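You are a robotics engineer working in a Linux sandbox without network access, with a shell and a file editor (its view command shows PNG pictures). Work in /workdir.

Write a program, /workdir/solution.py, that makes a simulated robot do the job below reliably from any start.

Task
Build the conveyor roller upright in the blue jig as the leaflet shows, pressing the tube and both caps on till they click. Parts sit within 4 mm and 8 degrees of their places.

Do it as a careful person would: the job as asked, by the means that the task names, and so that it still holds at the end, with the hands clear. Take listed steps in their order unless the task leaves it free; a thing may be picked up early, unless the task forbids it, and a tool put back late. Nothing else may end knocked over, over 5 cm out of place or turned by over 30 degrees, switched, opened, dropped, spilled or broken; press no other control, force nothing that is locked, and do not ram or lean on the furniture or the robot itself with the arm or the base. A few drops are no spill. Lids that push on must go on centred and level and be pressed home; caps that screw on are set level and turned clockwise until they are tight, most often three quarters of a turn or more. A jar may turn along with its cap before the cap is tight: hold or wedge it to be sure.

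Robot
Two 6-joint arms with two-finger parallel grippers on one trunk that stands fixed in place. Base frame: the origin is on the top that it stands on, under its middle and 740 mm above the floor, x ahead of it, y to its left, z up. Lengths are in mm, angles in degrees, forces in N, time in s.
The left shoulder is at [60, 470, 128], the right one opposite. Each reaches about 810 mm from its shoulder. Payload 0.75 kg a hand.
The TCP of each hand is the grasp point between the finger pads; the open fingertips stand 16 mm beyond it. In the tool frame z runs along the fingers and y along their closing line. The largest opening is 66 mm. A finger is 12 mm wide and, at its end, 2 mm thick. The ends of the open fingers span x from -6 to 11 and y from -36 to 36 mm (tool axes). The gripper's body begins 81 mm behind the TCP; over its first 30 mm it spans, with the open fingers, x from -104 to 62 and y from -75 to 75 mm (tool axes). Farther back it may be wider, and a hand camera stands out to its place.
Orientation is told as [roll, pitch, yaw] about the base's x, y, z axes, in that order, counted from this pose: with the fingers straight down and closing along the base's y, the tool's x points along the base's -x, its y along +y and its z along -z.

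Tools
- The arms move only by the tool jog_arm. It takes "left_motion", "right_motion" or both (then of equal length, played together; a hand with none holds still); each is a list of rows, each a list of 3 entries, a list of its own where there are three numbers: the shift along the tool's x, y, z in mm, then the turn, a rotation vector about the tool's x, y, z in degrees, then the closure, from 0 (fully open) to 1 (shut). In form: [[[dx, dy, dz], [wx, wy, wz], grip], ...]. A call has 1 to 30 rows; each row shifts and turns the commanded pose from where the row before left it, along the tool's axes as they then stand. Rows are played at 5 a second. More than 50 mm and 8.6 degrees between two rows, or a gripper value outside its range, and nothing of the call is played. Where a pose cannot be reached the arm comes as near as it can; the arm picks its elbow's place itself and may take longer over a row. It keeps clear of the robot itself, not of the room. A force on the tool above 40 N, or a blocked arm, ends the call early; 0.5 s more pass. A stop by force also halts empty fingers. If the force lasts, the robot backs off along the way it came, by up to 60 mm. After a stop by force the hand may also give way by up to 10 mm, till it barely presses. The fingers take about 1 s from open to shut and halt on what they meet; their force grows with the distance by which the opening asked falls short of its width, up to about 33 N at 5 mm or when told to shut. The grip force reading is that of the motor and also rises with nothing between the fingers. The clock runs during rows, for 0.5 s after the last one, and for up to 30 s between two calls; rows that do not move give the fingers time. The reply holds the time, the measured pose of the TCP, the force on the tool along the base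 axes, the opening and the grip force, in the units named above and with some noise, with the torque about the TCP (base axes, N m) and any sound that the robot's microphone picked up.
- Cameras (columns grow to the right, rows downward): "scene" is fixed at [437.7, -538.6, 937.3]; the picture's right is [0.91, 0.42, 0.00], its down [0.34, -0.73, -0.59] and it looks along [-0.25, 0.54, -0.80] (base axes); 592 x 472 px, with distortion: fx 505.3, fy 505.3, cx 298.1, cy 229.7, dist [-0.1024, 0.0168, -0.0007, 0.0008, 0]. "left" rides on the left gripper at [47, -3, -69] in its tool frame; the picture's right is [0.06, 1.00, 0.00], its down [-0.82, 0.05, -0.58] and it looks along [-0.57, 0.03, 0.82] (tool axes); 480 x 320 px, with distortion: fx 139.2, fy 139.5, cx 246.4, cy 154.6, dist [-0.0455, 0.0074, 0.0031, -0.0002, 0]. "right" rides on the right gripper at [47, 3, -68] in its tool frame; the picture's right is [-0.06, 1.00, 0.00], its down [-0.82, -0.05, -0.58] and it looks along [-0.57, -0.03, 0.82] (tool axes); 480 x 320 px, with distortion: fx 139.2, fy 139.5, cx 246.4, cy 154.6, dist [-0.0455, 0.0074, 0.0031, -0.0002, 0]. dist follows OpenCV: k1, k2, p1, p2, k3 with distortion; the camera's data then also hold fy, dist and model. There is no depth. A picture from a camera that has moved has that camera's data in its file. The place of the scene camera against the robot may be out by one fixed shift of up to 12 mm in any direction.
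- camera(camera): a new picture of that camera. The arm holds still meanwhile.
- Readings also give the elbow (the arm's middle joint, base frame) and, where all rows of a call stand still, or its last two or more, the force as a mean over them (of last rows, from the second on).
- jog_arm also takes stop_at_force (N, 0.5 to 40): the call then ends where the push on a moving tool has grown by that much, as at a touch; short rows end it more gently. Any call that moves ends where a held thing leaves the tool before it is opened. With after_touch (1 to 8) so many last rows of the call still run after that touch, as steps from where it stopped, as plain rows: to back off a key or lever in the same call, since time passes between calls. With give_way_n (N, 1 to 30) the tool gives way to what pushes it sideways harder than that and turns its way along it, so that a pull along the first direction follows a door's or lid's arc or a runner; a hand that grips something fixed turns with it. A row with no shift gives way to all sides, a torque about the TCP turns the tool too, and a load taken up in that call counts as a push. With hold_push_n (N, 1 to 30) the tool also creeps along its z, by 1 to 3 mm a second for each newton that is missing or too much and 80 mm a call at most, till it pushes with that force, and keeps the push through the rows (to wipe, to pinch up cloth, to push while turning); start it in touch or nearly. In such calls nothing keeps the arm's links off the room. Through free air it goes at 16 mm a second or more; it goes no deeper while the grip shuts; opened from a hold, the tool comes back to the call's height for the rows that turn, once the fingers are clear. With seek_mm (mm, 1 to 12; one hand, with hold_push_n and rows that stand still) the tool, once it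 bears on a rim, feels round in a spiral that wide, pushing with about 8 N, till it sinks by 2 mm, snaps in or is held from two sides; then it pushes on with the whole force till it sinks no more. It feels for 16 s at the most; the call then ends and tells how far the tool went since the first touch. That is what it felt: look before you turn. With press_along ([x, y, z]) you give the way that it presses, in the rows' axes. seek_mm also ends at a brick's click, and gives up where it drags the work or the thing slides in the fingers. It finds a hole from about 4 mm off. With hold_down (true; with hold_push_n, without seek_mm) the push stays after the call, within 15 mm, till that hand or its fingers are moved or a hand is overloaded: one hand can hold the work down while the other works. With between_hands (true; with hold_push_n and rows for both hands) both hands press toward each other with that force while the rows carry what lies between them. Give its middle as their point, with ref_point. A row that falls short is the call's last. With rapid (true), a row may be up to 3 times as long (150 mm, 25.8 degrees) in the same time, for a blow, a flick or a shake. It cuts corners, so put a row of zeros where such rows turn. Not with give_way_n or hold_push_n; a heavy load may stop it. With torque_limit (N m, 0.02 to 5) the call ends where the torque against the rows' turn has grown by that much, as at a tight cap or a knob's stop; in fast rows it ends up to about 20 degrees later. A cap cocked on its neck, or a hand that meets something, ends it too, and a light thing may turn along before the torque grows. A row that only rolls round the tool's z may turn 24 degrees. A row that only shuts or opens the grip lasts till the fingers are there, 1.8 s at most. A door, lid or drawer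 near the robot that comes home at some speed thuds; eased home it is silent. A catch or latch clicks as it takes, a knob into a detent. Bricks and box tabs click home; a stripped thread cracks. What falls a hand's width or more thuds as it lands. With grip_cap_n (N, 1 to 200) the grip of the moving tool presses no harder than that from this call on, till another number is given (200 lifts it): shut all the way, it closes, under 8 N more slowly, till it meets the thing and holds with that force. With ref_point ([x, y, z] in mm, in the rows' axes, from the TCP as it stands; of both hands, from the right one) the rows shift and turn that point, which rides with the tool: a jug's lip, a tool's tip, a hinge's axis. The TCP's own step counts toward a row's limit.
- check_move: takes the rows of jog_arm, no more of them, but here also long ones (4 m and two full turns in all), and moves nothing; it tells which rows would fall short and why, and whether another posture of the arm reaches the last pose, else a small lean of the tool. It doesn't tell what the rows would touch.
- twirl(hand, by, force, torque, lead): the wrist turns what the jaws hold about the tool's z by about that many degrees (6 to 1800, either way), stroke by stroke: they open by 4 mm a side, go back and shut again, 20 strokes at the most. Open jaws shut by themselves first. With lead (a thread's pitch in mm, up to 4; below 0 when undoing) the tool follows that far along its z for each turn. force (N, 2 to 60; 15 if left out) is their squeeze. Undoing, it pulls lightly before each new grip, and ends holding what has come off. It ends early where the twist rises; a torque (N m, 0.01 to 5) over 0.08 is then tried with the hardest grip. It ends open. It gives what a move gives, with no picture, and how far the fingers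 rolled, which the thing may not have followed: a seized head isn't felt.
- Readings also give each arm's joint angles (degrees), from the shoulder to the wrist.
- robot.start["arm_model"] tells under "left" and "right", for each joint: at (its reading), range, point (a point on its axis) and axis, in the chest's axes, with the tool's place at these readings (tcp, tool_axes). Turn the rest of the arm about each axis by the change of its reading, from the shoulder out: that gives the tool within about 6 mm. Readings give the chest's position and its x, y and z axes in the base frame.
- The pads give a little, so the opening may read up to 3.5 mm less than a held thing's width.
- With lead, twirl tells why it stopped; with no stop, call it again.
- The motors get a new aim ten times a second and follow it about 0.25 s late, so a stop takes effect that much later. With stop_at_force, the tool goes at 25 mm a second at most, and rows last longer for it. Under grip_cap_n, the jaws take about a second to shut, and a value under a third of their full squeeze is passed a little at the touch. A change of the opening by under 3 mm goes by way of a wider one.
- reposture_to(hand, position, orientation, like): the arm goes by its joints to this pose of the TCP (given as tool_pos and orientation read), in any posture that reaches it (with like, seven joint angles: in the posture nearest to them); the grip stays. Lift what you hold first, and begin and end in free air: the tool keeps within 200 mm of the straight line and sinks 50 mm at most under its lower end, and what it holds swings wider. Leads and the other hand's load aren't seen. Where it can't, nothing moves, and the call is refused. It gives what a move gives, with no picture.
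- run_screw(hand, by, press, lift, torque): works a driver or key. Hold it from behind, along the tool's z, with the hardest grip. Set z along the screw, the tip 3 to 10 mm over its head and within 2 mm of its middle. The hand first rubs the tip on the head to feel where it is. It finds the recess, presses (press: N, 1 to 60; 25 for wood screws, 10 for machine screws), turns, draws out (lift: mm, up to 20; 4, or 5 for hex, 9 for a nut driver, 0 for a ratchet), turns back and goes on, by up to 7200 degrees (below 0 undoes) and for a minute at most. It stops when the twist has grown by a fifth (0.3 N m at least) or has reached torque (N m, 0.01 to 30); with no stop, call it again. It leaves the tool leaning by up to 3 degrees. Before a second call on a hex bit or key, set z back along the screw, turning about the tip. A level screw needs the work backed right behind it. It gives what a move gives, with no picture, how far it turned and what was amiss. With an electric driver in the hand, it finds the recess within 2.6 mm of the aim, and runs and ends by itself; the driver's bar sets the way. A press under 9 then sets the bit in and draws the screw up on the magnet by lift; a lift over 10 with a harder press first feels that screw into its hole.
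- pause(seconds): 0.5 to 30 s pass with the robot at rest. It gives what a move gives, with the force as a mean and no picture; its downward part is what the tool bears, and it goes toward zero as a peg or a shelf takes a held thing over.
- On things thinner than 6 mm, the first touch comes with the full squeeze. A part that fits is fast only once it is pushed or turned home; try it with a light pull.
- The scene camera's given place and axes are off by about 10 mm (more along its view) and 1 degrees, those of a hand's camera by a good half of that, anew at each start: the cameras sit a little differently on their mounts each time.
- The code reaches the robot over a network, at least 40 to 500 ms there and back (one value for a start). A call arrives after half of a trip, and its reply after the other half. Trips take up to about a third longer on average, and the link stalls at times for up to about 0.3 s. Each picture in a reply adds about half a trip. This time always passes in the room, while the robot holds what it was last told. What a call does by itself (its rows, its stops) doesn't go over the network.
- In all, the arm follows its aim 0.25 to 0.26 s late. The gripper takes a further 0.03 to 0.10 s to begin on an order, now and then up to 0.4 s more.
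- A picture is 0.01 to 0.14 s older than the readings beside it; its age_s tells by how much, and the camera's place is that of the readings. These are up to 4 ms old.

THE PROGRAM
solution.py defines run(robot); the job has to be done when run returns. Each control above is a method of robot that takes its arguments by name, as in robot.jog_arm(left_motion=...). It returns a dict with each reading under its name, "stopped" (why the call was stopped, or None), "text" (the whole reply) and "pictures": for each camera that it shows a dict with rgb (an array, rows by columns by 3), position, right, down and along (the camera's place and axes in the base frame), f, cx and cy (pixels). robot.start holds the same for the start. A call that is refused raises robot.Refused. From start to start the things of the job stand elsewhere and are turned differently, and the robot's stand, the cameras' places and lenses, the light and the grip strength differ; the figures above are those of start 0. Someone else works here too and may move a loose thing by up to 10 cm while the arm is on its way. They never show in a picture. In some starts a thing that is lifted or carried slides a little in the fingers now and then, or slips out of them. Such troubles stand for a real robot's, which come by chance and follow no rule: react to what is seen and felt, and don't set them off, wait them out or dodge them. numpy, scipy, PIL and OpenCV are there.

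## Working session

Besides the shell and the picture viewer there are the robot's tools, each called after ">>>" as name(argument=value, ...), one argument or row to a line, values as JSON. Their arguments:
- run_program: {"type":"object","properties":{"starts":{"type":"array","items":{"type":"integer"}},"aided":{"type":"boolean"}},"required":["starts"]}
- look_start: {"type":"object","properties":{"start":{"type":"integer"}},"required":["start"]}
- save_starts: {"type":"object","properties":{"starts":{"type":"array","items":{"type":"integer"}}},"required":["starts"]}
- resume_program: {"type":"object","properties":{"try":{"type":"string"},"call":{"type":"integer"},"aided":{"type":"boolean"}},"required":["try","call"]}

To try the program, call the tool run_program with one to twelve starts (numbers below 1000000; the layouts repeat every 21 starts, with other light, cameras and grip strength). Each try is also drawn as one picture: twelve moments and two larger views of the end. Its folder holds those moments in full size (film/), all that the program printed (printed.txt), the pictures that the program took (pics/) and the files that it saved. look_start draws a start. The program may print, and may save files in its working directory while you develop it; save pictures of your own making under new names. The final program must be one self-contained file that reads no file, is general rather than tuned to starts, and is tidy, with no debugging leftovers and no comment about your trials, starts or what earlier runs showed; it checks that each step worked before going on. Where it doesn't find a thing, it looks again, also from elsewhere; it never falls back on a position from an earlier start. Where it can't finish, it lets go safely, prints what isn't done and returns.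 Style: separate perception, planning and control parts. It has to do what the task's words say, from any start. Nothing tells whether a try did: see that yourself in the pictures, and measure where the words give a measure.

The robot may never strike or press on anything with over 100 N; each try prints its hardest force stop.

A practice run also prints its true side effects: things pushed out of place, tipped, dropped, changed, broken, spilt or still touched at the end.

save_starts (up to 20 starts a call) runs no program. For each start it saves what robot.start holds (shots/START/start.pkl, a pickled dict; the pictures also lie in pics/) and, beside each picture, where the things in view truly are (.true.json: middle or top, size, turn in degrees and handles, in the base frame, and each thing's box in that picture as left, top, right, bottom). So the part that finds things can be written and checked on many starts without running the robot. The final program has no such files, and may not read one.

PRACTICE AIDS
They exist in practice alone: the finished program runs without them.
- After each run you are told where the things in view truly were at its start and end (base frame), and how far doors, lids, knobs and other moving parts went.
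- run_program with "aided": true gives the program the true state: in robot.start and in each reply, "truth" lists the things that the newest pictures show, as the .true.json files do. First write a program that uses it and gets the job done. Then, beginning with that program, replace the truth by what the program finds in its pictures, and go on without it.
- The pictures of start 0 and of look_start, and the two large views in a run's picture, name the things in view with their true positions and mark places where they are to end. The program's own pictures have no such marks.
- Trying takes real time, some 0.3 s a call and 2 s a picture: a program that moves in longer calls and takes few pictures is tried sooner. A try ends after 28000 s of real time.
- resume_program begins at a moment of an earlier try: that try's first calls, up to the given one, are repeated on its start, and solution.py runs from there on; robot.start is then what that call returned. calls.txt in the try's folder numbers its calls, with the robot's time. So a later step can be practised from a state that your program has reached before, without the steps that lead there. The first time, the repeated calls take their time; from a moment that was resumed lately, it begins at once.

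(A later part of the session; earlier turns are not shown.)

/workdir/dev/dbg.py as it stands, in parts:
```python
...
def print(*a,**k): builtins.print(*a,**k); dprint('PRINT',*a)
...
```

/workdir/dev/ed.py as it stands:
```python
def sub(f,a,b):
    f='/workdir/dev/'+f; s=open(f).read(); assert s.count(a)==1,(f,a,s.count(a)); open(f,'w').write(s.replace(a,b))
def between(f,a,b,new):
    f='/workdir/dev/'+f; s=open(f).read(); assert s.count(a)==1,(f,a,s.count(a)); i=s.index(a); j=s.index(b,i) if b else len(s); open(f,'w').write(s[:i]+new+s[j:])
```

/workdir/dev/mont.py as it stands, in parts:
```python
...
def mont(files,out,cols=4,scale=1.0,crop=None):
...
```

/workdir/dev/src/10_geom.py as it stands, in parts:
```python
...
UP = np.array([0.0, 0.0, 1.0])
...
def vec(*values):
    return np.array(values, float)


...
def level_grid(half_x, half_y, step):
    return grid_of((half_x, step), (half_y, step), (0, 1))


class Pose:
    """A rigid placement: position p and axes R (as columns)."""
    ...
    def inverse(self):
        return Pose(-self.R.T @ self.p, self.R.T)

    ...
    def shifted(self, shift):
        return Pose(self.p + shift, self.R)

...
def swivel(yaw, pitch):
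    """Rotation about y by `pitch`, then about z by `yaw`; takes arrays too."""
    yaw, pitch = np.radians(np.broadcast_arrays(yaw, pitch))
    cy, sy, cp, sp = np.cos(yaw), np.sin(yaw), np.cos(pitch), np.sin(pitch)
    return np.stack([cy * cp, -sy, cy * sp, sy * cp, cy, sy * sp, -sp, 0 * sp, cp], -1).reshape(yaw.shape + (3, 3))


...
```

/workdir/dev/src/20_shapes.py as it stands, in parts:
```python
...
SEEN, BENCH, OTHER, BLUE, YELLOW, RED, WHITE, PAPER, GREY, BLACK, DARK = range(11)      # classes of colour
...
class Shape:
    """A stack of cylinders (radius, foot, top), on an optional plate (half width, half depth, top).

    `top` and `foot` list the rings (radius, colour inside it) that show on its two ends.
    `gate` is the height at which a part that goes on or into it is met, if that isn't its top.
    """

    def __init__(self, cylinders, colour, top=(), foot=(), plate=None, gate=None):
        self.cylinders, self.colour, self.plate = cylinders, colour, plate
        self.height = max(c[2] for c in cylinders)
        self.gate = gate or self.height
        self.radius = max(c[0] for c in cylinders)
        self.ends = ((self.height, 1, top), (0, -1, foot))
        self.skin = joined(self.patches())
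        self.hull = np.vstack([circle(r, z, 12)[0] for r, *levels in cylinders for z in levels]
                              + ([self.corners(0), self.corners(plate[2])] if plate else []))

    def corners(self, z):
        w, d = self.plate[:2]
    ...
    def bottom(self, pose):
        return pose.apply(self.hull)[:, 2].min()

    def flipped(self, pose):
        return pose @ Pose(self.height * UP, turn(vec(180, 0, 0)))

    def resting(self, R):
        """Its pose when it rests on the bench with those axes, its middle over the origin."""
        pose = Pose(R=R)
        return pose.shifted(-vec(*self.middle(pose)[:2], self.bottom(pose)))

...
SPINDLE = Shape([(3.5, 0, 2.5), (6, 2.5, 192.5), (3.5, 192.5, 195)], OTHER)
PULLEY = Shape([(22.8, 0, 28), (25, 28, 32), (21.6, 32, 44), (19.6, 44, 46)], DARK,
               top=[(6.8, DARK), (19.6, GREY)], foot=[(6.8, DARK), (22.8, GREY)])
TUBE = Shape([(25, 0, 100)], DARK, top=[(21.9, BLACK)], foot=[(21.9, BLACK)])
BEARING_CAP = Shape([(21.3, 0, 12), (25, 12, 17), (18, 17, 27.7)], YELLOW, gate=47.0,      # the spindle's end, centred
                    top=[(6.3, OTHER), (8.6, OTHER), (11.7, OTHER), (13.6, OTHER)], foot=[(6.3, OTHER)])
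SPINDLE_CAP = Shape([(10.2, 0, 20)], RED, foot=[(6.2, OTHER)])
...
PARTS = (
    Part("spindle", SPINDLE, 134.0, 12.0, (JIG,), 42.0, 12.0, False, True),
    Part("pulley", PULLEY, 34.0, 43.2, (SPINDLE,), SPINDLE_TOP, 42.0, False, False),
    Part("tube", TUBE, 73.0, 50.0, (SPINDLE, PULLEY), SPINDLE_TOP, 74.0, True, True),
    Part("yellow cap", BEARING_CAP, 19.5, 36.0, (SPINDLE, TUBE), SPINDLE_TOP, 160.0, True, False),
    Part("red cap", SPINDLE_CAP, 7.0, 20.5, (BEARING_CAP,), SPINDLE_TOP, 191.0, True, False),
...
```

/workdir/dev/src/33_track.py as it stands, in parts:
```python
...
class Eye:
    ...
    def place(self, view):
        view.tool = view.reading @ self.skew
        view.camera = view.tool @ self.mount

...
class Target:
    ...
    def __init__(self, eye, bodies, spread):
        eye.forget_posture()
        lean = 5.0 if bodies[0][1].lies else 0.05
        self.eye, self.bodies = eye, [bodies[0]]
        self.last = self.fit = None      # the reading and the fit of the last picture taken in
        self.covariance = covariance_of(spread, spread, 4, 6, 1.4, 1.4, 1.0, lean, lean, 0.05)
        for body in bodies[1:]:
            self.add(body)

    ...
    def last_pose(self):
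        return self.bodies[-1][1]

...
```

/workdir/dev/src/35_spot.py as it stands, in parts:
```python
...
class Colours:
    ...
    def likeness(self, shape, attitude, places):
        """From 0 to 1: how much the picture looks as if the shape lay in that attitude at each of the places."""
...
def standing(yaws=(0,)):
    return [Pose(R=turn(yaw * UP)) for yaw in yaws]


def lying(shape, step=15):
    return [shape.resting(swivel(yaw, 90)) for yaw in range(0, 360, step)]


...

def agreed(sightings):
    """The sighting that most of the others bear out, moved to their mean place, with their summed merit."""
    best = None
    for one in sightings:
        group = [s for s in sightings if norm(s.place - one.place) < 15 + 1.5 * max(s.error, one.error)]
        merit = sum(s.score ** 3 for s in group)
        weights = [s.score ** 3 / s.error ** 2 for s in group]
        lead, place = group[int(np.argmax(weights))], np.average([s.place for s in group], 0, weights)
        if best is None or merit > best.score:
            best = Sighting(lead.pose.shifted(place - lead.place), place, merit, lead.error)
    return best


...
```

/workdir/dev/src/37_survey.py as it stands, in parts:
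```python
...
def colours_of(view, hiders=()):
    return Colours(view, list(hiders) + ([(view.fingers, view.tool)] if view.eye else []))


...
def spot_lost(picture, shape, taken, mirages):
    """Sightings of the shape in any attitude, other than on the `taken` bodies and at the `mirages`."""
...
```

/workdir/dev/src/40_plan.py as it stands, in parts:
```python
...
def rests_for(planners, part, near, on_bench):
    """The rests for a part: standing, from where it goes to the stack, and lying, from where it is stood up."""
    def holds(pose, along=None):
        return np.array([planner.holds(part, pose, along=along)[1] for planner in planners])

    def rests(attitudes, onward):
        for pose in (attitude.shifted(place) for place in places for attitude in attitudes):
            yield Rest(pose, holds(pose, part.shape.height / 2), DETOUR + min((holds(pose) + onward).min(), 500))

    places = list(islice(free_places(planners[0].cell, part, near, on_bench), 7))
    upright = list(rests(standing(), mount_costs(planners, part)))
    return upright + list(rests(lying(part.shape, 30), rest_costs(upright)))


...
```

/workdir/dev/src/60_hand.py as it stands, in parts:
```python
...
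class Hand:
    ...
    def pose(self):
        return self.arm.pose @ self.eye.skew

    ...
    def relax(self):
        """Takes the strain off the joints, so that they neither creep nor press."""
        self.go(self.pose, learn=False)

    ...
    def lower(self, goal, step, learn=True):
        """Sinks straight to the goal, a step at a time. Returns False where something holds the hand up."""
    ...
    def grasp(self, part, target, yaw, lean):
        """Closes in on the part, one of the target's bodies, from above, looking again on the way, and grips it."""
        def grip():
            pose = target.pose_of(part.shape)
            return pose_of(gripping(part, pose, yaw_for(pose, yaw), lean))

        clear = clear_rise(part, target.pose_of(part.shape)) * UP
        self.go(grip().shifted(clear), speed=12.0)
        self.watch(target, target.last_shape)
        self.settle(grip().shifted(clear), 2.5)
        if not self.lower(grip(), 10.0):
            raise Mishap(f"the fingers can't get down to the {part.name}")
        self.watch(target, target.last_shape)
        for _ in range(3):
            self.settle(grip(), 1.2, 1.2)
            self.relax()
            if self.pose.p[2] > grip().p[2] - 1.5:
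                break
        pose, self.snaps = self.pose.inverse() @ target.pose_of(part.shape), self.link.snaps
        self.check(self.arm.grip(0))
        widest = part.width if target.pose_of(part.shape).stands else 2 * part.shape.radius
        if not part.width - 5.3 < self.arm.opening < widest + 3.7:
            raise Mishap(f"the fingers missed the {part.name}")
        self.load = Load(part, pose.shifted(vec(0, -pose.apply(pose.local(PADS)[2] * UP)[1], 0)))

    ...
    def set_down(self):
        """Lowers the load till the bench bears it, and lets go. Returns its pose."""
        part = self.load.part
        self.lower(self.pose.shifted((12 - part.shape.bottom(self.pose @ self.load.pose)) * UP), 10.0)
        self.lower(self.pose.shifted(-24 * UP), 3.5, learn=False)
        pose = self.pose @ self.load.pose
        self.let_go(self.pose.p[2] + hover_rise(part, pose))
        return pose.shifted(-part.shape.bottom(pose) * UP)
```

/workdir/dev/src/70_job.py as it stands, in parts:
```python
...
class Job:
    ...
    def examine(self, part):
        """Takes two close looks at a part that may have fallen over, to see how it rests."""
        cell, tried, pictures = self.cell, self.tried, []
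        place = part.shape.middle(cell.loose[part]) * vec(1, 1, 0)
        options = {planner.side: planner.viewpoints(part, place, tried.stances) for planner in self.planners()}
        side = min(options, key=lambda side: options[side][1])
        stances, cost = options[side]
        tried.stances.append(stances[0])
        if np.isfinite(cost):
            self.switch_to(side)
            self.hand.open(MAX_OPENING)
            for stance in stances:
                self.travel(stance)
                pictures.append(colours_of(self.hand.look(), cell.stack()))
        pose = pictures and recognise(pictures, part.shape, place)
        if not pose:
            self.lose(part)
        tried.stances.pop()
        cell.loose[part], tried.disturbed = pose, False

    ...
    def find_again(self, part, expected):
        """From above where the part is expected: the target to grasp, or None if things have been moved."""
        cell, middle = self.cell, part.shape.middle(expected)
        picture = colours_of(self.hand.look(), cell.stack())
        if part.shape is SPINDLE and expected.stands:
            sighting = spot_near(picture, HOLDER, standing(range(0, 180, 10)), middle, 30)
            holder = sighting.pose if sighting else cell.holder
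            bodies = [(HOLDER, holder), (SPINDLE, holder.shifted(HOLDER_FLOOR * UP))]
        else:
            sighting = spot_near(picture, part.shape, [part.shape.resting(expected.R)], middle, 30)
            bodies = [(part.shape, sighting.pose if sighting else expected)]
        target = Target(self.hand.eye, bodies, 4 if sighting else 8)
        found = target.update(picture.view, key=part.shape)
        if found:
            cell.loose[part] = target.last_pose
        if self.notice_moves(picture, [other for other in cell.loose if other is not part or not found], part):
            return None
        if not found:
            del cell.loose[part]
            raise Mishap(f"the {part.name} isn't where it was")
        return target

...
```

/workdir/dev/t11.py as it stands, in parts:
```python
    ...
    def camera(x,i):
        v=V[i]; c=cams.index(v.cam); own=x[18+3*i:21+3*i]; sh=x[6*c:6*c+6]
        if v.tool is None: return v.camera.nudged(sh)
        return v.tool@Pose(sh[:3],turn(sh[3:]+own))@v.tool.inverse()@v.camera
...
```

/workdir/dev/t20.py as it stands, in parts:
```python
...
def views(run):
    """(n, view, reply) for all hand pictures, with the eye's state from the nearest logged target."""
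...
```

View /tmp/m.png

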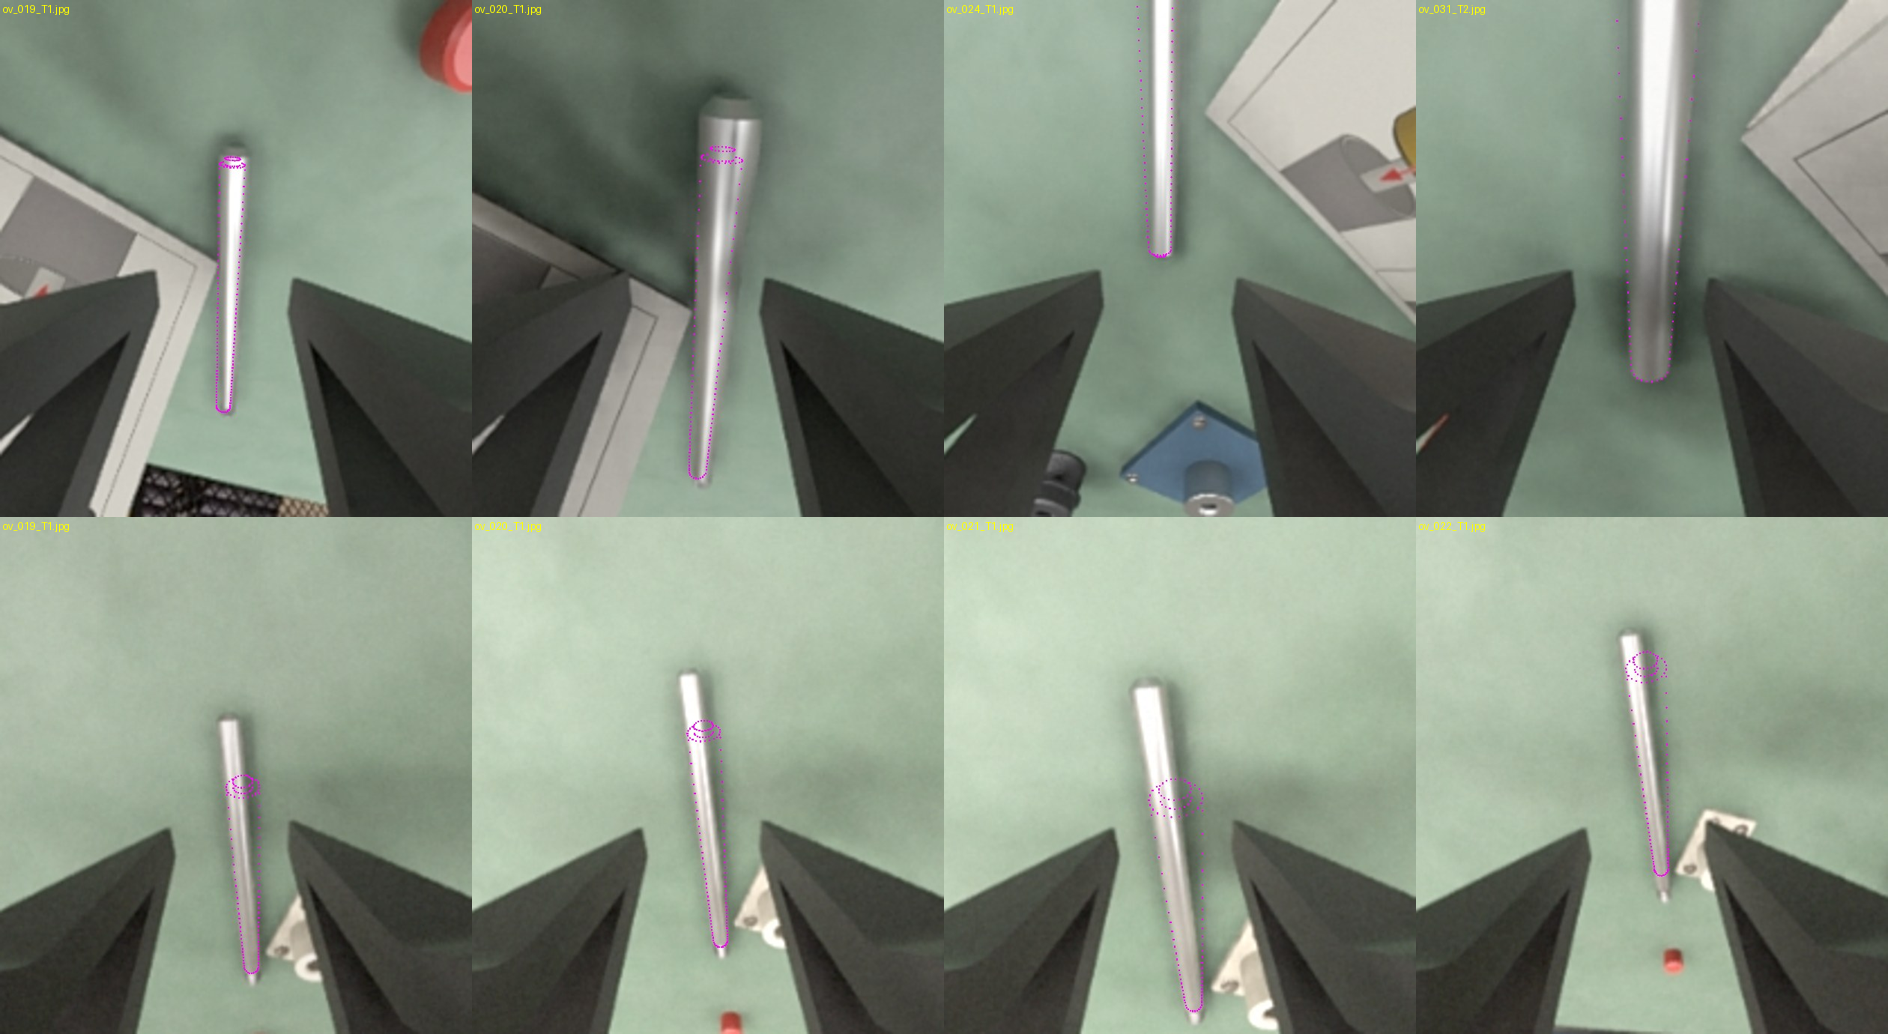

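```bash
cd /workdir/dev; python - <<'E'
from ed import *
sub('src/20_shapes.py','''    `gate` is the height at which a part that goes on or into it is met, if that isn't its top.
    """

    def __init__(self, cylinders, colour, top=(), foot=(), plate=None, gate=None):
        self.cylinders, self.colour, self.plate = cylinders, colour, plate
''','''    `gate` is the height at which a part that goes on or into it is met, if that isn't its top.
    `tilts` are the angles from the vertical at which it can lie on its side.
    """

    def __init__(self, cylinders, colour, top=(), foot=(), plate=None, gate=None, tilts=(90,)):
        self.cylinders, self.colour, self.plate, self.tilts = cylinders, colour, plate, tilts
''')
sub('src/20_shapes.py','''foot=[(6.8, DARK), (22.8, GREY)])''','''foot=[(6.8, DARK), (22.8, GREY)], tilts=(84,))''')
sub('src/20_shapes.py','''foot=[(6.3, OTHER)])''','''foot=[(6.3, OTHER)],
                    tilts=(90, 73, 123))''')
sub('src/20_shapes.py','''    def flipped(self, pose):''','''    def grounded(self, pose):
        return pose.shifted(-self.bottom(pose) * UP)

    def flipped(self, pose):''')
sub('src/33_track.py','''        lean = 5.0 if bodies[0][1].lies else 0.05
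''','')
sub('src/33_track.py','1.4, 1.4, 1.0, lean, lean, 0.05)','1.4, 1.4, 1.0, 0.05, 0.05, 0.05)')
between('src/35_spot.py','def lying(shape','def agreed(','''def lying(shape, yaws, tilts):
    return [shape.resting(swivel(yaw, tilt)) for yaw in yaws for tilt in tilts]


def possible_attitudes(shape):
    """The ways in which a part that has fallen may have come to rest."""
    if shape is SPINDLE:
        return lying(shape, range(0, 180, 3), shape.tilts)
    if shape is TUBE:
        return standing() + lying(shape, range(0, 180, 15), shape.tilts)
    return standing() + lying(shape, range(0, 360, 30), shape.tilts) + [shape.flipped(Pose())]


''')
sub('src/40_plan.py','lying(part.shape, 30)','lying(part.shape, range(0, 360, 30), part.shape.tilts[:1])')
sub('src/60_hand.py','''        return pose.shifted(-part.shape.bottom(pose) * UP)
''','''        return part.shape.grounded(pose)
''')
sub('src/60_hand.py','''        pose, self.snaps = self.pose.inverse() @''','''        if part.shape is SPINDLE and target.last_pose.lies:      # it is so thin that the bench has to be felt
            self.lower(self.pose.shifted(-10 * UP), 2.5, learn=False)
            self.relax()
        pose, self.snaps = self.pose.inverse() @''')
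sub('src/70_job.py','''        cell.loose[part], tried.disturbed = pose, False''','''        cell.loose[part], tried.disturbed = part.shape.grounded(pose), False''')
sub('src/70_job.py','''            cell.loose[part] = target.last_pose
''','''            cell.loose[part] = target.last_pose.shifted(-target.bodies[0][0].bottom(target.base) * UP)
''')
E
cat > t23.py <<'E'
from t20 import *
KEYN={'spindle':'steel','pulley':'black','tube':'roller','yellow':'yellow','red':'red'}
run=sys.argv[1]; shape=dict(zip(KEYN,PARTS))[sys.argv[2]].shape; truth=vec(*map(float,sys.argv[3].split(',')),0); ns=list(map(int,sys.argv[4:])); ims=[]
for n,view,r in views(run):
    if n not in ns: continue
    t=time.time(); pic=colours_of(view); ss=spot_lost(pic,shape,[],[])
    best=max((pic.likeness(shape,a,truth+level_grid(24,24,2)).max(),k) for k,a in enumerate(possible_attitudes(shape)))
    print(n,view.camera.p,'best near truth %.2f'%best[0],[(s.place.round(),round(float(s.score),2)) for s in ss],'%.1fs'%(time.time()-t))
    ims+=[view.rgb,np.dstack([(255*pic.classes[k,1:-1,1:-1]).astype(np.uint8) for k in (OTHER,BENCH,WHITE)])]
mont(ims,'/tmp/m.png',4,1)
E
python t23.py 023_start3 spindle 325,-335 12 13 14 15 16 17 18; grep -c . ../runs/023_start3/calls.txt; grep camera ../runs/023_start3/calls.txt | head -30
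```

```text
12 [ 294.11 -405.6   396.68] best near truth 0.00 [(array([198.,  -9.,   0.]), 0.5), (array([-91., 487.,   0.]), 0.5)] 29.8s
14 [ 296.95 -466.17  395.1 ] best near truth 0.86 [(array([ 325., -335.,    0.]), 0.86), (array([ 306., -384.,    0.]), 0.67)] 7.2s
15 [ 237.47 -312.31  395.15] best near truth 0.88 [(array([ 323., -340.,    0.]), 0.87), (array([ 343., -292.,    0.]), 0.65)] 15.0s
16 [  96.41 -233.07  392.69] best near truth 0.66 [(array([ 334., -306.,    0.]), 0.73), (array([ 621., -395.,    0.]), 0.61)] 21.6s
17 [ 280.65 -361.02  237.33] best near truth 0.87 [(array([ 322., -339.,    0.]), 0.9), (array([ 341., -296.,    0.]), 0.7)] 3.7s
18 [ 230.32 -387.06  240.87] best near truth 0.88 [(array([ 326., -332.,    0.]), 0.89), (array([ 305., -384.,    0.]), 0.66)] 4.4s
404
4 4.3 s camera
6 8.1 s camera
8 11.9 s camera
11 20.1 s camera
13 23.9 s camera
15 27.8 s camera
17 35.0 s camera
20 46.8 s camera
22 48.7 s camera
31 55.5 s camera
43 66.4 s camera
50 78.9 s camera
52 102.5 s camera
54 103.5 s camera
56 107.2 s camera
58 111.1 s camera
62 153.6 s camera
64 155.1 s camera
68 172.9 s camera
70 174.7 s camera
77 180.0 s camera
88 194.2 s camera
90 195.9 s camera
98 202.1 s camera
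108 222.4 s camera
110 224.2 s camera
118 230.6 s camera
129 251.7 s camera
131 253.6 s camera
138 258.9 s camera
```

View /tmp/m.png

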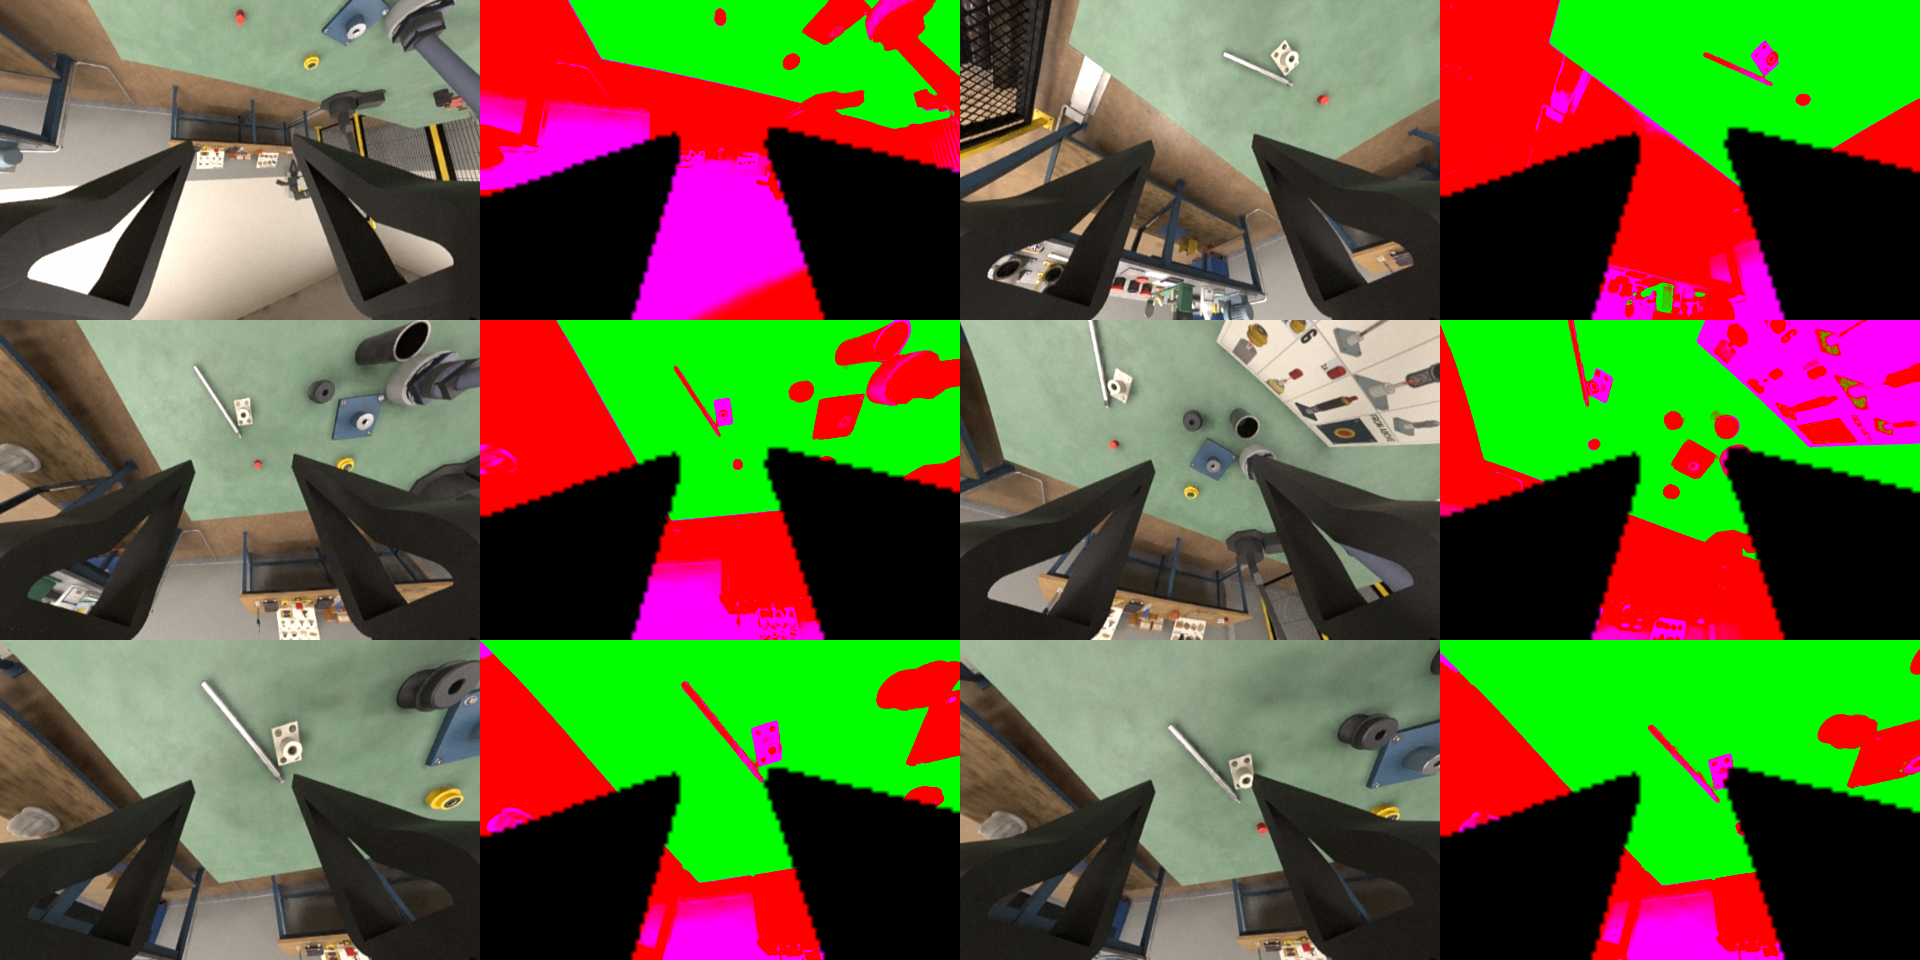

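```bash
cd /workdir/dev; cat mk.sh; wc -l src/*; ls; ls ../runs | tail -20
```

```text
#!/bin/sh
cd /workdir/dev; cat src/*.py "$@" > ../solution.py; python -m pyflakes ../solution.py 2>/dev/null; python -c "compile(open('../solution.py').read(),'s','exec')"; wc -l ../solution.py
   190 src/10_geom.py
   227 src/20_shapes.py
   194 src/30_vision.py
   160 src/33_track.py
   160 src/35_spot.py
   106 src/37_survey.py
   298 src/40_plan.py
   161 src/50_arm.py
   237 src/60_hand.py
   380 src/70_job.py
  2113 total
base.py
d_all.py
d_sp.py
data.py
dbg.py
dims.py
drop.py
e1.py
e2.py
e3.py
e4.py
e5.py
ed.py
fstat.py
kin.py
layouts.pkl
mk.sh
mont.py
off.py
rp.py
src
src_012
src_013
src_021
src_old
t1.py
t10.py
t11.py
t12.py
t13.py
t14.py
t15.py
t16.py
t17.py
t18.py
t19.py
t2.py
t20.py
t21.py
t22.py
t23.py
t3.py
t4.py
t5.py
t6.py
t7.py
t8.py
t9.py
vis0.py
014_start2
015_start9
016_start2
017_start9
018_start2
019_start2
020_start9
021_start11
021_start12
021_start2
021_start6
021_start7
021_start8
022_start10
022_start12
022_start3
022_start4
023_start1
023_start10
023_start3
```

```bash
cd /workdir/dev; cat src/10_geom* src/20_shapes*
```

```text
from collections import namedtuple
from copy import copy
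from itertools import islice

import cv2
import numpy as np
from scipy.linalg import block_diag
from scipy.optimize import least_squares
from scipy.spatial.transform import Rotation

# ---------------------------------------------------------------------------------------------
# Geometry (mm and degrees throughout)
# ---------------------------------------------------------------------------------------------

UP = np.array([0.0, 0.0, 1.0])
FINGERS_DOWN = np.diag([-1.0, 1.0, -1.0])


def vec(*values):
    return np.array(values, float)


def norm(v):
    return float(np.linalg.norm(v))


def unit(v):
    return v / np.linalg.norm(v, axis=-1, keepdims=True)


def turn(rotvec):
    """Rotation matrix of a rotation vector."""
    angle = norm(rotvec)
    if angle < 1e-12:
        return np.eye(3)
    x, y, z = np.asarray(rotvec, float) / angle
    k = np.array([[0, -z, y], [z, 0, -x], [-y, x, 0]])
    angle = np.radians(angle)
    return np.eye(3) + np.sin(angle) * k + (1 - np.cos(angle)) * k @ k


def rotvec(matrix):
    return Rotation.from_matrix(matrix).as_rotvec(degrees=True)


def angle_between(a, b):
    return float(np.degrees(np.arctan2(norm(np.cross(a, b)), np.dot(a, b))))


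def swing(a, b):
    """The least rotation that takes direction a to direction b."""
    axis = np.cross(a, b)
    return turn(axis / max(norm(axis), 1e-12) * angle_between(a, b))


def wrap(degrees):
    return (degrees + 180.0) % 360.0 - 180.0


def grid_of(*axes):
    """All the points of a grid about the origin; each axis is given as (half range, step)."""
    values = [np.arange(-int(half / step), int(half / step) + 1) * step for half, step in axes]
    return np.stack(np.meshgrid(*values), -1).reshape(-1, len(axes)).astype(float)


def level_grid(half_x, half_y, step):
    return grid_of((half_x, step), (half_y, step), (0, 1))


class Pose:
    """A rigid placement: position p and axes R (as columns)."""

    def __init__(self, p=(0, 0, 0), R=None):
        self.p = np.array(p, float)
        self.R = np.eye(3) if R is None else R

    def __matmul__(self, other):
        return Pose(self.p + self.R @ other.p, self.R @ other.R)

    def inverse(self):
        return Pose(-self.R.T @ self.p, self.R.T)

    def apply(self, points):
        return np.asarray(points, float) @ self.R.T + self.p

    def local(self, points):
        return (np.asarray(points, float) - self.p) @ self.R

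    def shifted(self, shift):
        return Pose(self.p + shift, self.R)

    def turned(self, by, about):
        R = turn(by)
        return Pose(about + R @ (self.p - about), R @ self.R)

    def toward(self, other, share):
        return Pose(self.p + share * (other.p - self.p), self.R @ turn(share * rotvec(self.R.T @ other.R)))

    @property
    def axis(self):
        return self.R[..., 2]

    @property
    def stands(self):
        return self.axis[2] > 0.9

    @property
    def lies(self):
        return abs(self.axis[2]) <= 0.9


def swivel(yaw, pitch):
    """Rotation about y by `pitch`, then about z by `yaw`; takes arrays too."""
    yaw, pitch = np.radians(np.broadcast_arrays(yaw, pitch))
    cy, sy, cp, sp = np.cos(yaw), np.sin(yaw), np.cos(pitch), np.sin(pitch)
    return np.stack([cy * cp, -sy, cy * sp, sy * cp, cy, sy * sp, -sp, 0 * sp, cp], -1).reshape(yaw.shape + (3, 3))


def azimuth(v):
    return np.degrees(np.arctan2(v[..., 1], v[..., 0]))


def hand_axes(yaw, lean):
    """Tool axes: fingers down, their tips swung by `lean` away from the camera's side, then turned by `yaw`."""
    return swivel(yaw, -np.asarray(lean)) @ FINGERS_DOWN


def pose_of(stance):
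    """The tool pose(s) of stance(s): x, y, z, yaw and lean of a hand that closes along a level line."""
    return Pose(stance[..., :3], hand_axes(stance[..., 3], stance[..., 4]))


def stance_of(pose):
    yaw = azimuth(pose.R[:, 1]) - 90
    return np.r_[pose.p, yaw, np.degrees(np.arctan2(pose.axis @ swivel(yaw, 0)[:, 0], -pose.axis[2]))]


class Kinematics:
    """Closed-form model of one arm, elbow up and wrist not flipped; takes arrays of poses too."""

    LOW = vec(-170, -100, 20, -170, 8, -170)
    HIGH = vec(170, 68, 174, 170, 124, 170)
    WORTH = vec(1, 1, 0.4, 1, 1, 1)      # the last degrees of a straightening elbow give little reach

    def __init__(self, model, chest):
        points = np.array(model["point"], float)
        self.shoulder = points[1] + chest
        self.upper = norm(points[3] - points[1])
        self.fore = norm(points[5] - points[3])
        self.hand = norm(np.array(model["tcp"]) - points[5])
        self.crank = model["at"][3] - angle_between(points[3] - points[1], points[5] - points[3])

    def links(self, q):
        """Elbow, wrist and tool pose at joint angles q."""
        q = np.moveaxis(q, -1, 0)
        elbow = self.shoulder + swivel(q[0], q[1] + self.crank)[..., 2] * self.upper
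        forearm = swivel(q[0], q[1] + q[2])
        wrist = elbow + forearm[..., 2] * self.fore
        R = forearm @ swivel(q[3], q[4]) @ swivel(q[5], 0)
        return elbow, wrist, Pose(wrist + R[..., 2] * self.hand, R)

    def forward(self, q):
        return self.links(q)[2]

    def joints(self, pose):
        d = pose.p - pose.axis * self.hand - self.shoulder
        cosine = ((d * d).sum(-1) - self.upper ** 2 - self.fore ** 2) / (2 * self.upper * self.fore)
        bend = np.arccos(np.clip(cosine, -1, 1))
        raised = np.arctan2(np.hypot(d[..., 0], d[..., 1]), d[..., 2]) - np.arctan2(
            self.fore * np.sin(bend), self.upper + self.fore * np.cos(bend))
        raised, bend = np.degrees([raised, bend])
        m = np.swapaxes(swivel(azimuth(d), raised + bend), -1, -2) @ pose.R
        wrist = np.degrees([np.arctan2(m[..., 1, 2], m[..., 0, 2]), np.arccos(np.clip(m[..., 2, 2], -1, 1)),
                            np.arctan2(m[..., 2, 1], -m[..., 2, 0])])
        return np.stack([azimuth(d), raised - self.crank, bend + self.crank, *wrist], -1)

    def margin(self, q):
        """Degrees left to the nearest joint limit; negative where a pose is out of reach."""
        return np.minimum((q - self.LOW) * self.WORTH, self.HIGH - q).min(-1)

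    def polar(self, stance):
        """A stance as distance and bearing from the shoulder, height, yaw against that bearing, and lean."""
        d = stance[..., :2] - self.shoulder[:2]
        return np.stack([np.linalg.norm(d, axis=-1), azimuth(d), stance[..., 2],
                         wrap(stance[..., 3] - azimuth(d)), stance[..., 4]], -1)

    def stance(self, polar):
        radius, bearing, z, yaw, lean = np.moveaxis(polar, -1, 0)
        return np.stack([self.shoulder[0] + radius * np.cos(np.radians(bearing)),
                         self.shoulder[1] + radius * np.sin(np.radians(bearing)), z, bearing + yaw, lean], -1)


# ---------------------------------------------------------------------------------------------
# Shapes of the things, each in a frame of its own with z up from its foot
# ---------------------------------------------------------------------------------------------

SEEN, BENCH, OTHER, BLUE, YELLOW, RED, WHITE, PAPER, GREY, BLACK, DARK = range(11)      # classes of colour


def circle(radius, z, count):
    """Points and tangents."""
    a = np.linspace(0, 2 * np.pi, count, endpoint=False)
    return (np.c_[radius * np.cos(a), radius * np.sin(a), np.full(count, float(z))],
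            np.c_[-np.sin(a), np.cos(a), 0 * a])


def line(a, b, count):
    """Points and tangents."""
    a, b = np.asarray(a, float), np.asarray(b, float)
    return a + (b - a) * ((np.arange(count) + 0.5) / count)[:, None], np.tile(unit(b - a), (count, 1))


def joined(pieces):
    return [np.concatenate(column) for column in zip(*pieces)]


def span_inside(points, eye, normals, offsets):
    """The stretch of each sight line (0 at the point, 1 at the eye) where normals . x <= offsets."""
    excess = points @ normals.T - offsets
    slope = (eye - points) @ normals.T
    t = -excess / np.where(abs(slope) < 1e-9, 1e-9, slope)
    return np.where(slope < 0, t, 0).max(1).clip(min=0), np.where(slope >= 0, t, 1).min(1).clip(max=1)


class Shape:
    """A stack of cylinders (radius, foot, top), on an optional plate (half width, half depth, top).

    `top` and `foot` list the rings (radius, colour inside it) that show on its two ends.
    `gate` is the height at which a part that goes on or into it is met, if that isn't its top.
    `tilts` are the angles from the vertical at which it can lie on its side.
    """

    def __init__(self, cylinders, colour, top=(), foot=(), plate=None, gate=None, tilts=(90,)):
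        self.cylinders, self.colour, self.plate, self.tilts = cylinders, colour, plate, tilts
        self.height = max(c[2] for c in cylinders)
        self.gate = gate or self.height
        self.radius = max(c[0] for c in cylinders)
        self.ends = ((self.height, 1, top), (0, -1, foot))
        self.skin = joined(self.patches())
        self.hull = np.vstack([circle(r, z, 12)[0] for r, *levels in cylinders for z in levels]
                              + ([self.corners(0), self.corners(plate[2])] if plate else []))

    def corners(self, z):
        w, d = self.plate[:2]
        return vec([w, d, z], [-w, d, z], [-w, -d, z], [w, -d, z])

    def middle(self, pose):
        return pose.apply(self.height / 2 * UP)

    def bottom(self, pose):
        return pose.apply(self.hull)[:, 2].min()

    def grounded(self, pose):
        return pose.shifted(-self.bottom(pose) * UP)

    def flipped(self, pose):
        return pose @ Pose(self.height * UP, turn(vec(180, 0, 0)))

    def resting(self, R):
        """Its pose when it rests on the bench with those axes, its middle over the origin."""
        pose = Pose(R=R)
        return pose.shifted(-vec(*self.middle(pose)[:2], self.bottom(pose)))

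    def patches(self):
        """Sample points of the surface, with their normals (as long as their area) and colours."""
        for r, foot, top in self.cylinders:
            levels = int(1 + (top - foot) / 25)
            for z in foot + (np.arange(levels) + 0.5) * (top - foot) / levels:
                points = circle(r, z, 8)[0]
                yield points, points * vec(1, 1, 0) * np.pi / 4 * (top - foot) / levels, np.full(8, self.colour)
        for end, way, rings in self.ends[:1 if self.plate else 2]:
            radii = sorted({0} | {c[0] for c in self.cylinders} | {ring[0] for ring in rings})
            for inner, outer in zip(radii, radii[1:]):
                z = way * max(way * z for r, *levels in self.cylinders if r >= outer for z in levels)
                colour = next((colour for r, colour in rings if r >= outer), self.colour)
                normal = way * UP * np.pi * (outer ** 2 - inner ** 2) / 6
                yield circle((inner + 2 * outer) / 3, z, 6)[0], np.tile(normal, (6, 1)), np.full(6, colour)
        if self.plate:
            corners = self.corners(self.plate[2]) * vec(0.8, 0.8, 1)
            points = np.vstack([line(a, b, 4)[0] for a, b in zip(corners, np.roll(corners, 1, 0))])
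            area = 4 * self.plate[0] * self.plate[1] - np.pi * self.radius ** 2
            yield points, np.tile(UP * area / 16, (16, 1)), np.full(16, self.colour)

    def outline(self, eye):
        """Points and tangents of the edges that may show from the eye."""
        radii = [c[0] for c in self.cylinders]
        pieces = [circle(r, z, int(16 + 1.2 * r)) for z, way, rings in self.ends for r, _ in rings
                  if way * (eye[2] - z) > 0 and r not in radii]
        for r, foot, top in self.cylinders:
            for z, way in ((top, 1), (foot, -1)):
                points, tangents = circle(r, z, int(16 + 1.2 * r))
                shows = (points[:, :2] @ eye[:2] > r * r) | (way * (eye[2] - z) > 0)
                pieces.append((points[shows], tangents[shows]))
            reach = np.hypot(eye[0], eye[1])
            if reach > 1.05 * r and top - foot > 6:
                count = int(2 + (top - foot) / 3 * np.sqrt(reach ** 2 - r ** 2) / norm(eye - (top + foot) / 2 * UP))
                for side in (-1, 1):
                    a = np.arctan2(eye[1], eye[0]) + side * np.arccos(r / reach)
                    x, y = r * np.cos(a), r * np.sin(a)
                    pieces.append(line([x, y, foot], [x, y, top], count))
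        if self.plate:
            corners = self.corners(0)
            for a, b in zip(corners, np.roll(corners, 1, 0)):
                middle = (a + b) / 2
                z = 0 if (eye - middle) @ middle > 0 else self.plate[2]
                pieces.append(line(a + z * UP, b + z * UP, int(4 + norm(a - b) / 7)))
        return joined(pieces)

    def hides(self, points, eye, grow=-0.15):
        """Which of the points this shape, grown by that much, hides from the eye."""
        hidden = np.zeros(len(points), bool)
        way = (eye - points)[:, :2]
        for r, foot, top in self.cylinders:
            t0, t1 = span_inside(points, eye, vec([0, 0, 1], [0, 0, -1]), vec(top, -foot) + grow)
            t = np.clip(-(points[:, :2] * way).sum(1) / ((way * way).sum(1) + 1e-9), t0, t1)
            hidden |= (t0 < t1) & (np.linalg.norm(points[:, :2] + t[:, None] * way, axis=1) < r + grow)
        if self.plate:
            t0, t1 = span_inside(points, eye, np.r_[np.eye(3), -np.eye(3)], np.r_[self.plate, self.plate[:2], 0] + grow)
            hidden |= t0 < t1
        return hidden

    def distance(self, points):
        """How far the points lie outside the shape (negative inside)."""
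        aside, z = np.hypot(points[..., 0], points[..., 1]), points[..., 2]
        gaps = [np.stack([aside - r, abs(z - (foot + top) / 2) - (top - foot) / 2], -1) for r, foot, top in self.cylinders]
        gaps = [outside(gap) for gap in gaps]
        if self.plate:
            gaps.append(outside(abs(points) - self.plate))
        return np.min(gaps, 0)


def outside(gaps):
    """Signed distance from a box, given the gaps along its axes."""
    return np.linalg.norm(gaps.clip(min=0), axis=-1) + gaps.max(-1).clip(max=0)


class Leaflet:
    """The leaflet on its stand: a face that leans back along y."""

    HALF_WIDTH, FOOT, TOP, BACK = 210.0, vec(0, -96, 0), vec(0, 50, 264), 96.0
    NORMAL = np.cross(vec(1, 0, 0), unit(TOP - FOOT))

    def on_face(self, across, upward):
        """Points of the face's plane; the face spans -1 to 1 across and 0 to 1 upward."""
        across, upward = (a.ravel()[:, None] for a in np.meshgrid(across, upward))
        return self.FOOT + upward * (self.TOP - self.FOOT) + across * vec(self.HALF_WIDTH, 0, 0)

    def outline(self, eye):
        corners = self.on_face([-1, 1], [0, 1])[[0, 1, 3, 2]]
        return joined([line(a, b, 24) for a, b in zip(corners, np.roll(corners, 1, 0))])

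    def hides(self, points, eye, grow=-0.15):
        normals = np.vstack([self.NORMAL, -self.NORMAL, np.eye(3)[[0, 2]], -np.eye(3)[[0, 2]]])
        plane = self.NORMAL @ self.FOOT
        t0, t1 = span_inside(points, eye, normals, vec(plane, 4 - plane, self.HALF_WIDTH, self.TOP[2], self.HALF_WIDTH, 0) + grow)
        return t0 < t1

    def distance(self, points):
        across = np.maximum.reduce([(points - self.FOOT) @ self.NORMAL, points[..., 2] - self.TOP[2],
                                    points[..., 1] - self.BACK, self.FOOT[1] - points[..., 1]])
        return outside(np.stack([across, abs(points[..., 0]) - self.HALF_WIDTH], -1))


class Fingers:
    """The two finger ends at a given opening, in the tool frame."""

    def __init__(self, opening):
        self.half = opening / 2

    def outline(self, eye):
        near, far = vec(9.06, self.half + 0.58, 16.23), vec(-0.75, self.half + 0.09, 15.15)
        corners = [near + 30 * vec(0.196, 0.453, -1), near, far, far + 50 * vec(-0.36, 0.098, -1)]
        pieces = []
        for mirror in (vec(1, 1, 1), vec(1, -1, 1)):
            for a, b, count in zip(corners, corners[1:], (14, 5, 14)):
                a, b = (a + 0.07 * (b - a)) * mirror, (b - 0.07 * (b - a)) * mirror
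                pieces.append(line(a, b, count))
        return joined(pieces)

    def hides(self, points, eye, grow=-5.0):
        hidden = np.zeros(len(points), bool)
        for s in (-1, 1):
            normals = vec([0, 0, 1], [0, 0, -1], [0, -s, -0.098], [0, s, 0.55], [-1, 0, 0.36], [1, 0, 0.2])
            offsets = vec(16, 70, -self.half - 1.6, self.half + 10.3, 6.2, 12.3) + grow
            t0, t1 = span_inside(points, eye, normals, offsets)
            hidden |= t0 < t1
        return hidden


LEAFLET = Leaflet()
JIG = Shape([(20, 12, 42)], BLUE, top=[(8.2, OTHER), (20, OTHER)], plate=(55, 55, 12))
HOLDER = Shape([(11.7, 5, 32)], WHITE, plate=(20, 30, 5))
SPINDLE = Shape([(3.5, 0, 2.5), (6, 2.5, 192.5), (3.5, 192.5, 195)], OTHER)
PULLEY = Shape([(22.8, 0, 28), (25, 28, 32), (21.6, 32, 44), (19.6, 44, 46)], DARK,
               top=[(6.8, DARK), (19.6, GREY)], foot=[(6.8, DARK), (22.8, GREY)], tilts=(84,))
TUBE = Shape([(25, 0, 100)], DARK, top=[(21.9, BLACK)], foot=[(21.9, BLACK)])
BEARING_CAP = Shape([(21.3, 0, 12), (25, 12, 17), (18, 17, 27.7)], YELLOW, gate=47.0,      # the spindle's end, centred
                    top=[(6.3, OTHER), (8.6, OTHER), (11.7, OTHER), (13.6, OTHER)], foot=[(6.3, OTHER)],
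                    tilts=(90, 73, 123))
SPINDLE_CAP = Shape([(10.2, 0, 20)], RED, foot=[(6.2, OTHER)])

MAX_OPENING = 66.0
PADS = vec(3, 0, 9)      # the point between the pads, in the tool frame, that is set on a part's axis
SPINDLE_TOP = 207.0      # above the bench, once it stands in the jig
OVER_STACK = SPINDLE_TOP + 36      # height of a hand whose fingertips are clear of the stack
HOLDER_FLOOR = 6.0       # where the spindle's foot is in its holder

# A part is gripped with the fingertips `tips` above its foot, where it is `width` across. On its way down it has
# to find the `gates` of some shapes, the first of them `entry` above the bench; its foot is home at the height `seat`.
Part = namedtuple("Part", "name shape tips width gates entry seat clicks reversible")
PARTS = (
    Part("spindle", SPINDLE, 134.0, 12.0, (JIG,), 42.0, 12.0, False, True),
    Part("pulley", PULLEY, 34.0, 43.2, (SPINDLE,), SPINDLE_TOP, 42.0, False, False),
    Part("tube", TUBE, 73.0, 50.0, (SPINDLE, PULLEY), SPINDLE_TOP, 74.0, True, True),
    Part("yellow cap", BEARING_CAP, 19.5, 36.0, (SPINDLE, TUBE), SPINDLE_TOP, 160.0, True, False),
    Part("red cap", SPINDLE_CAP, 7.0, 20.5, (BEARING_CAP,), SPINDLE_TOP, 191.0, True, False),
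)
```

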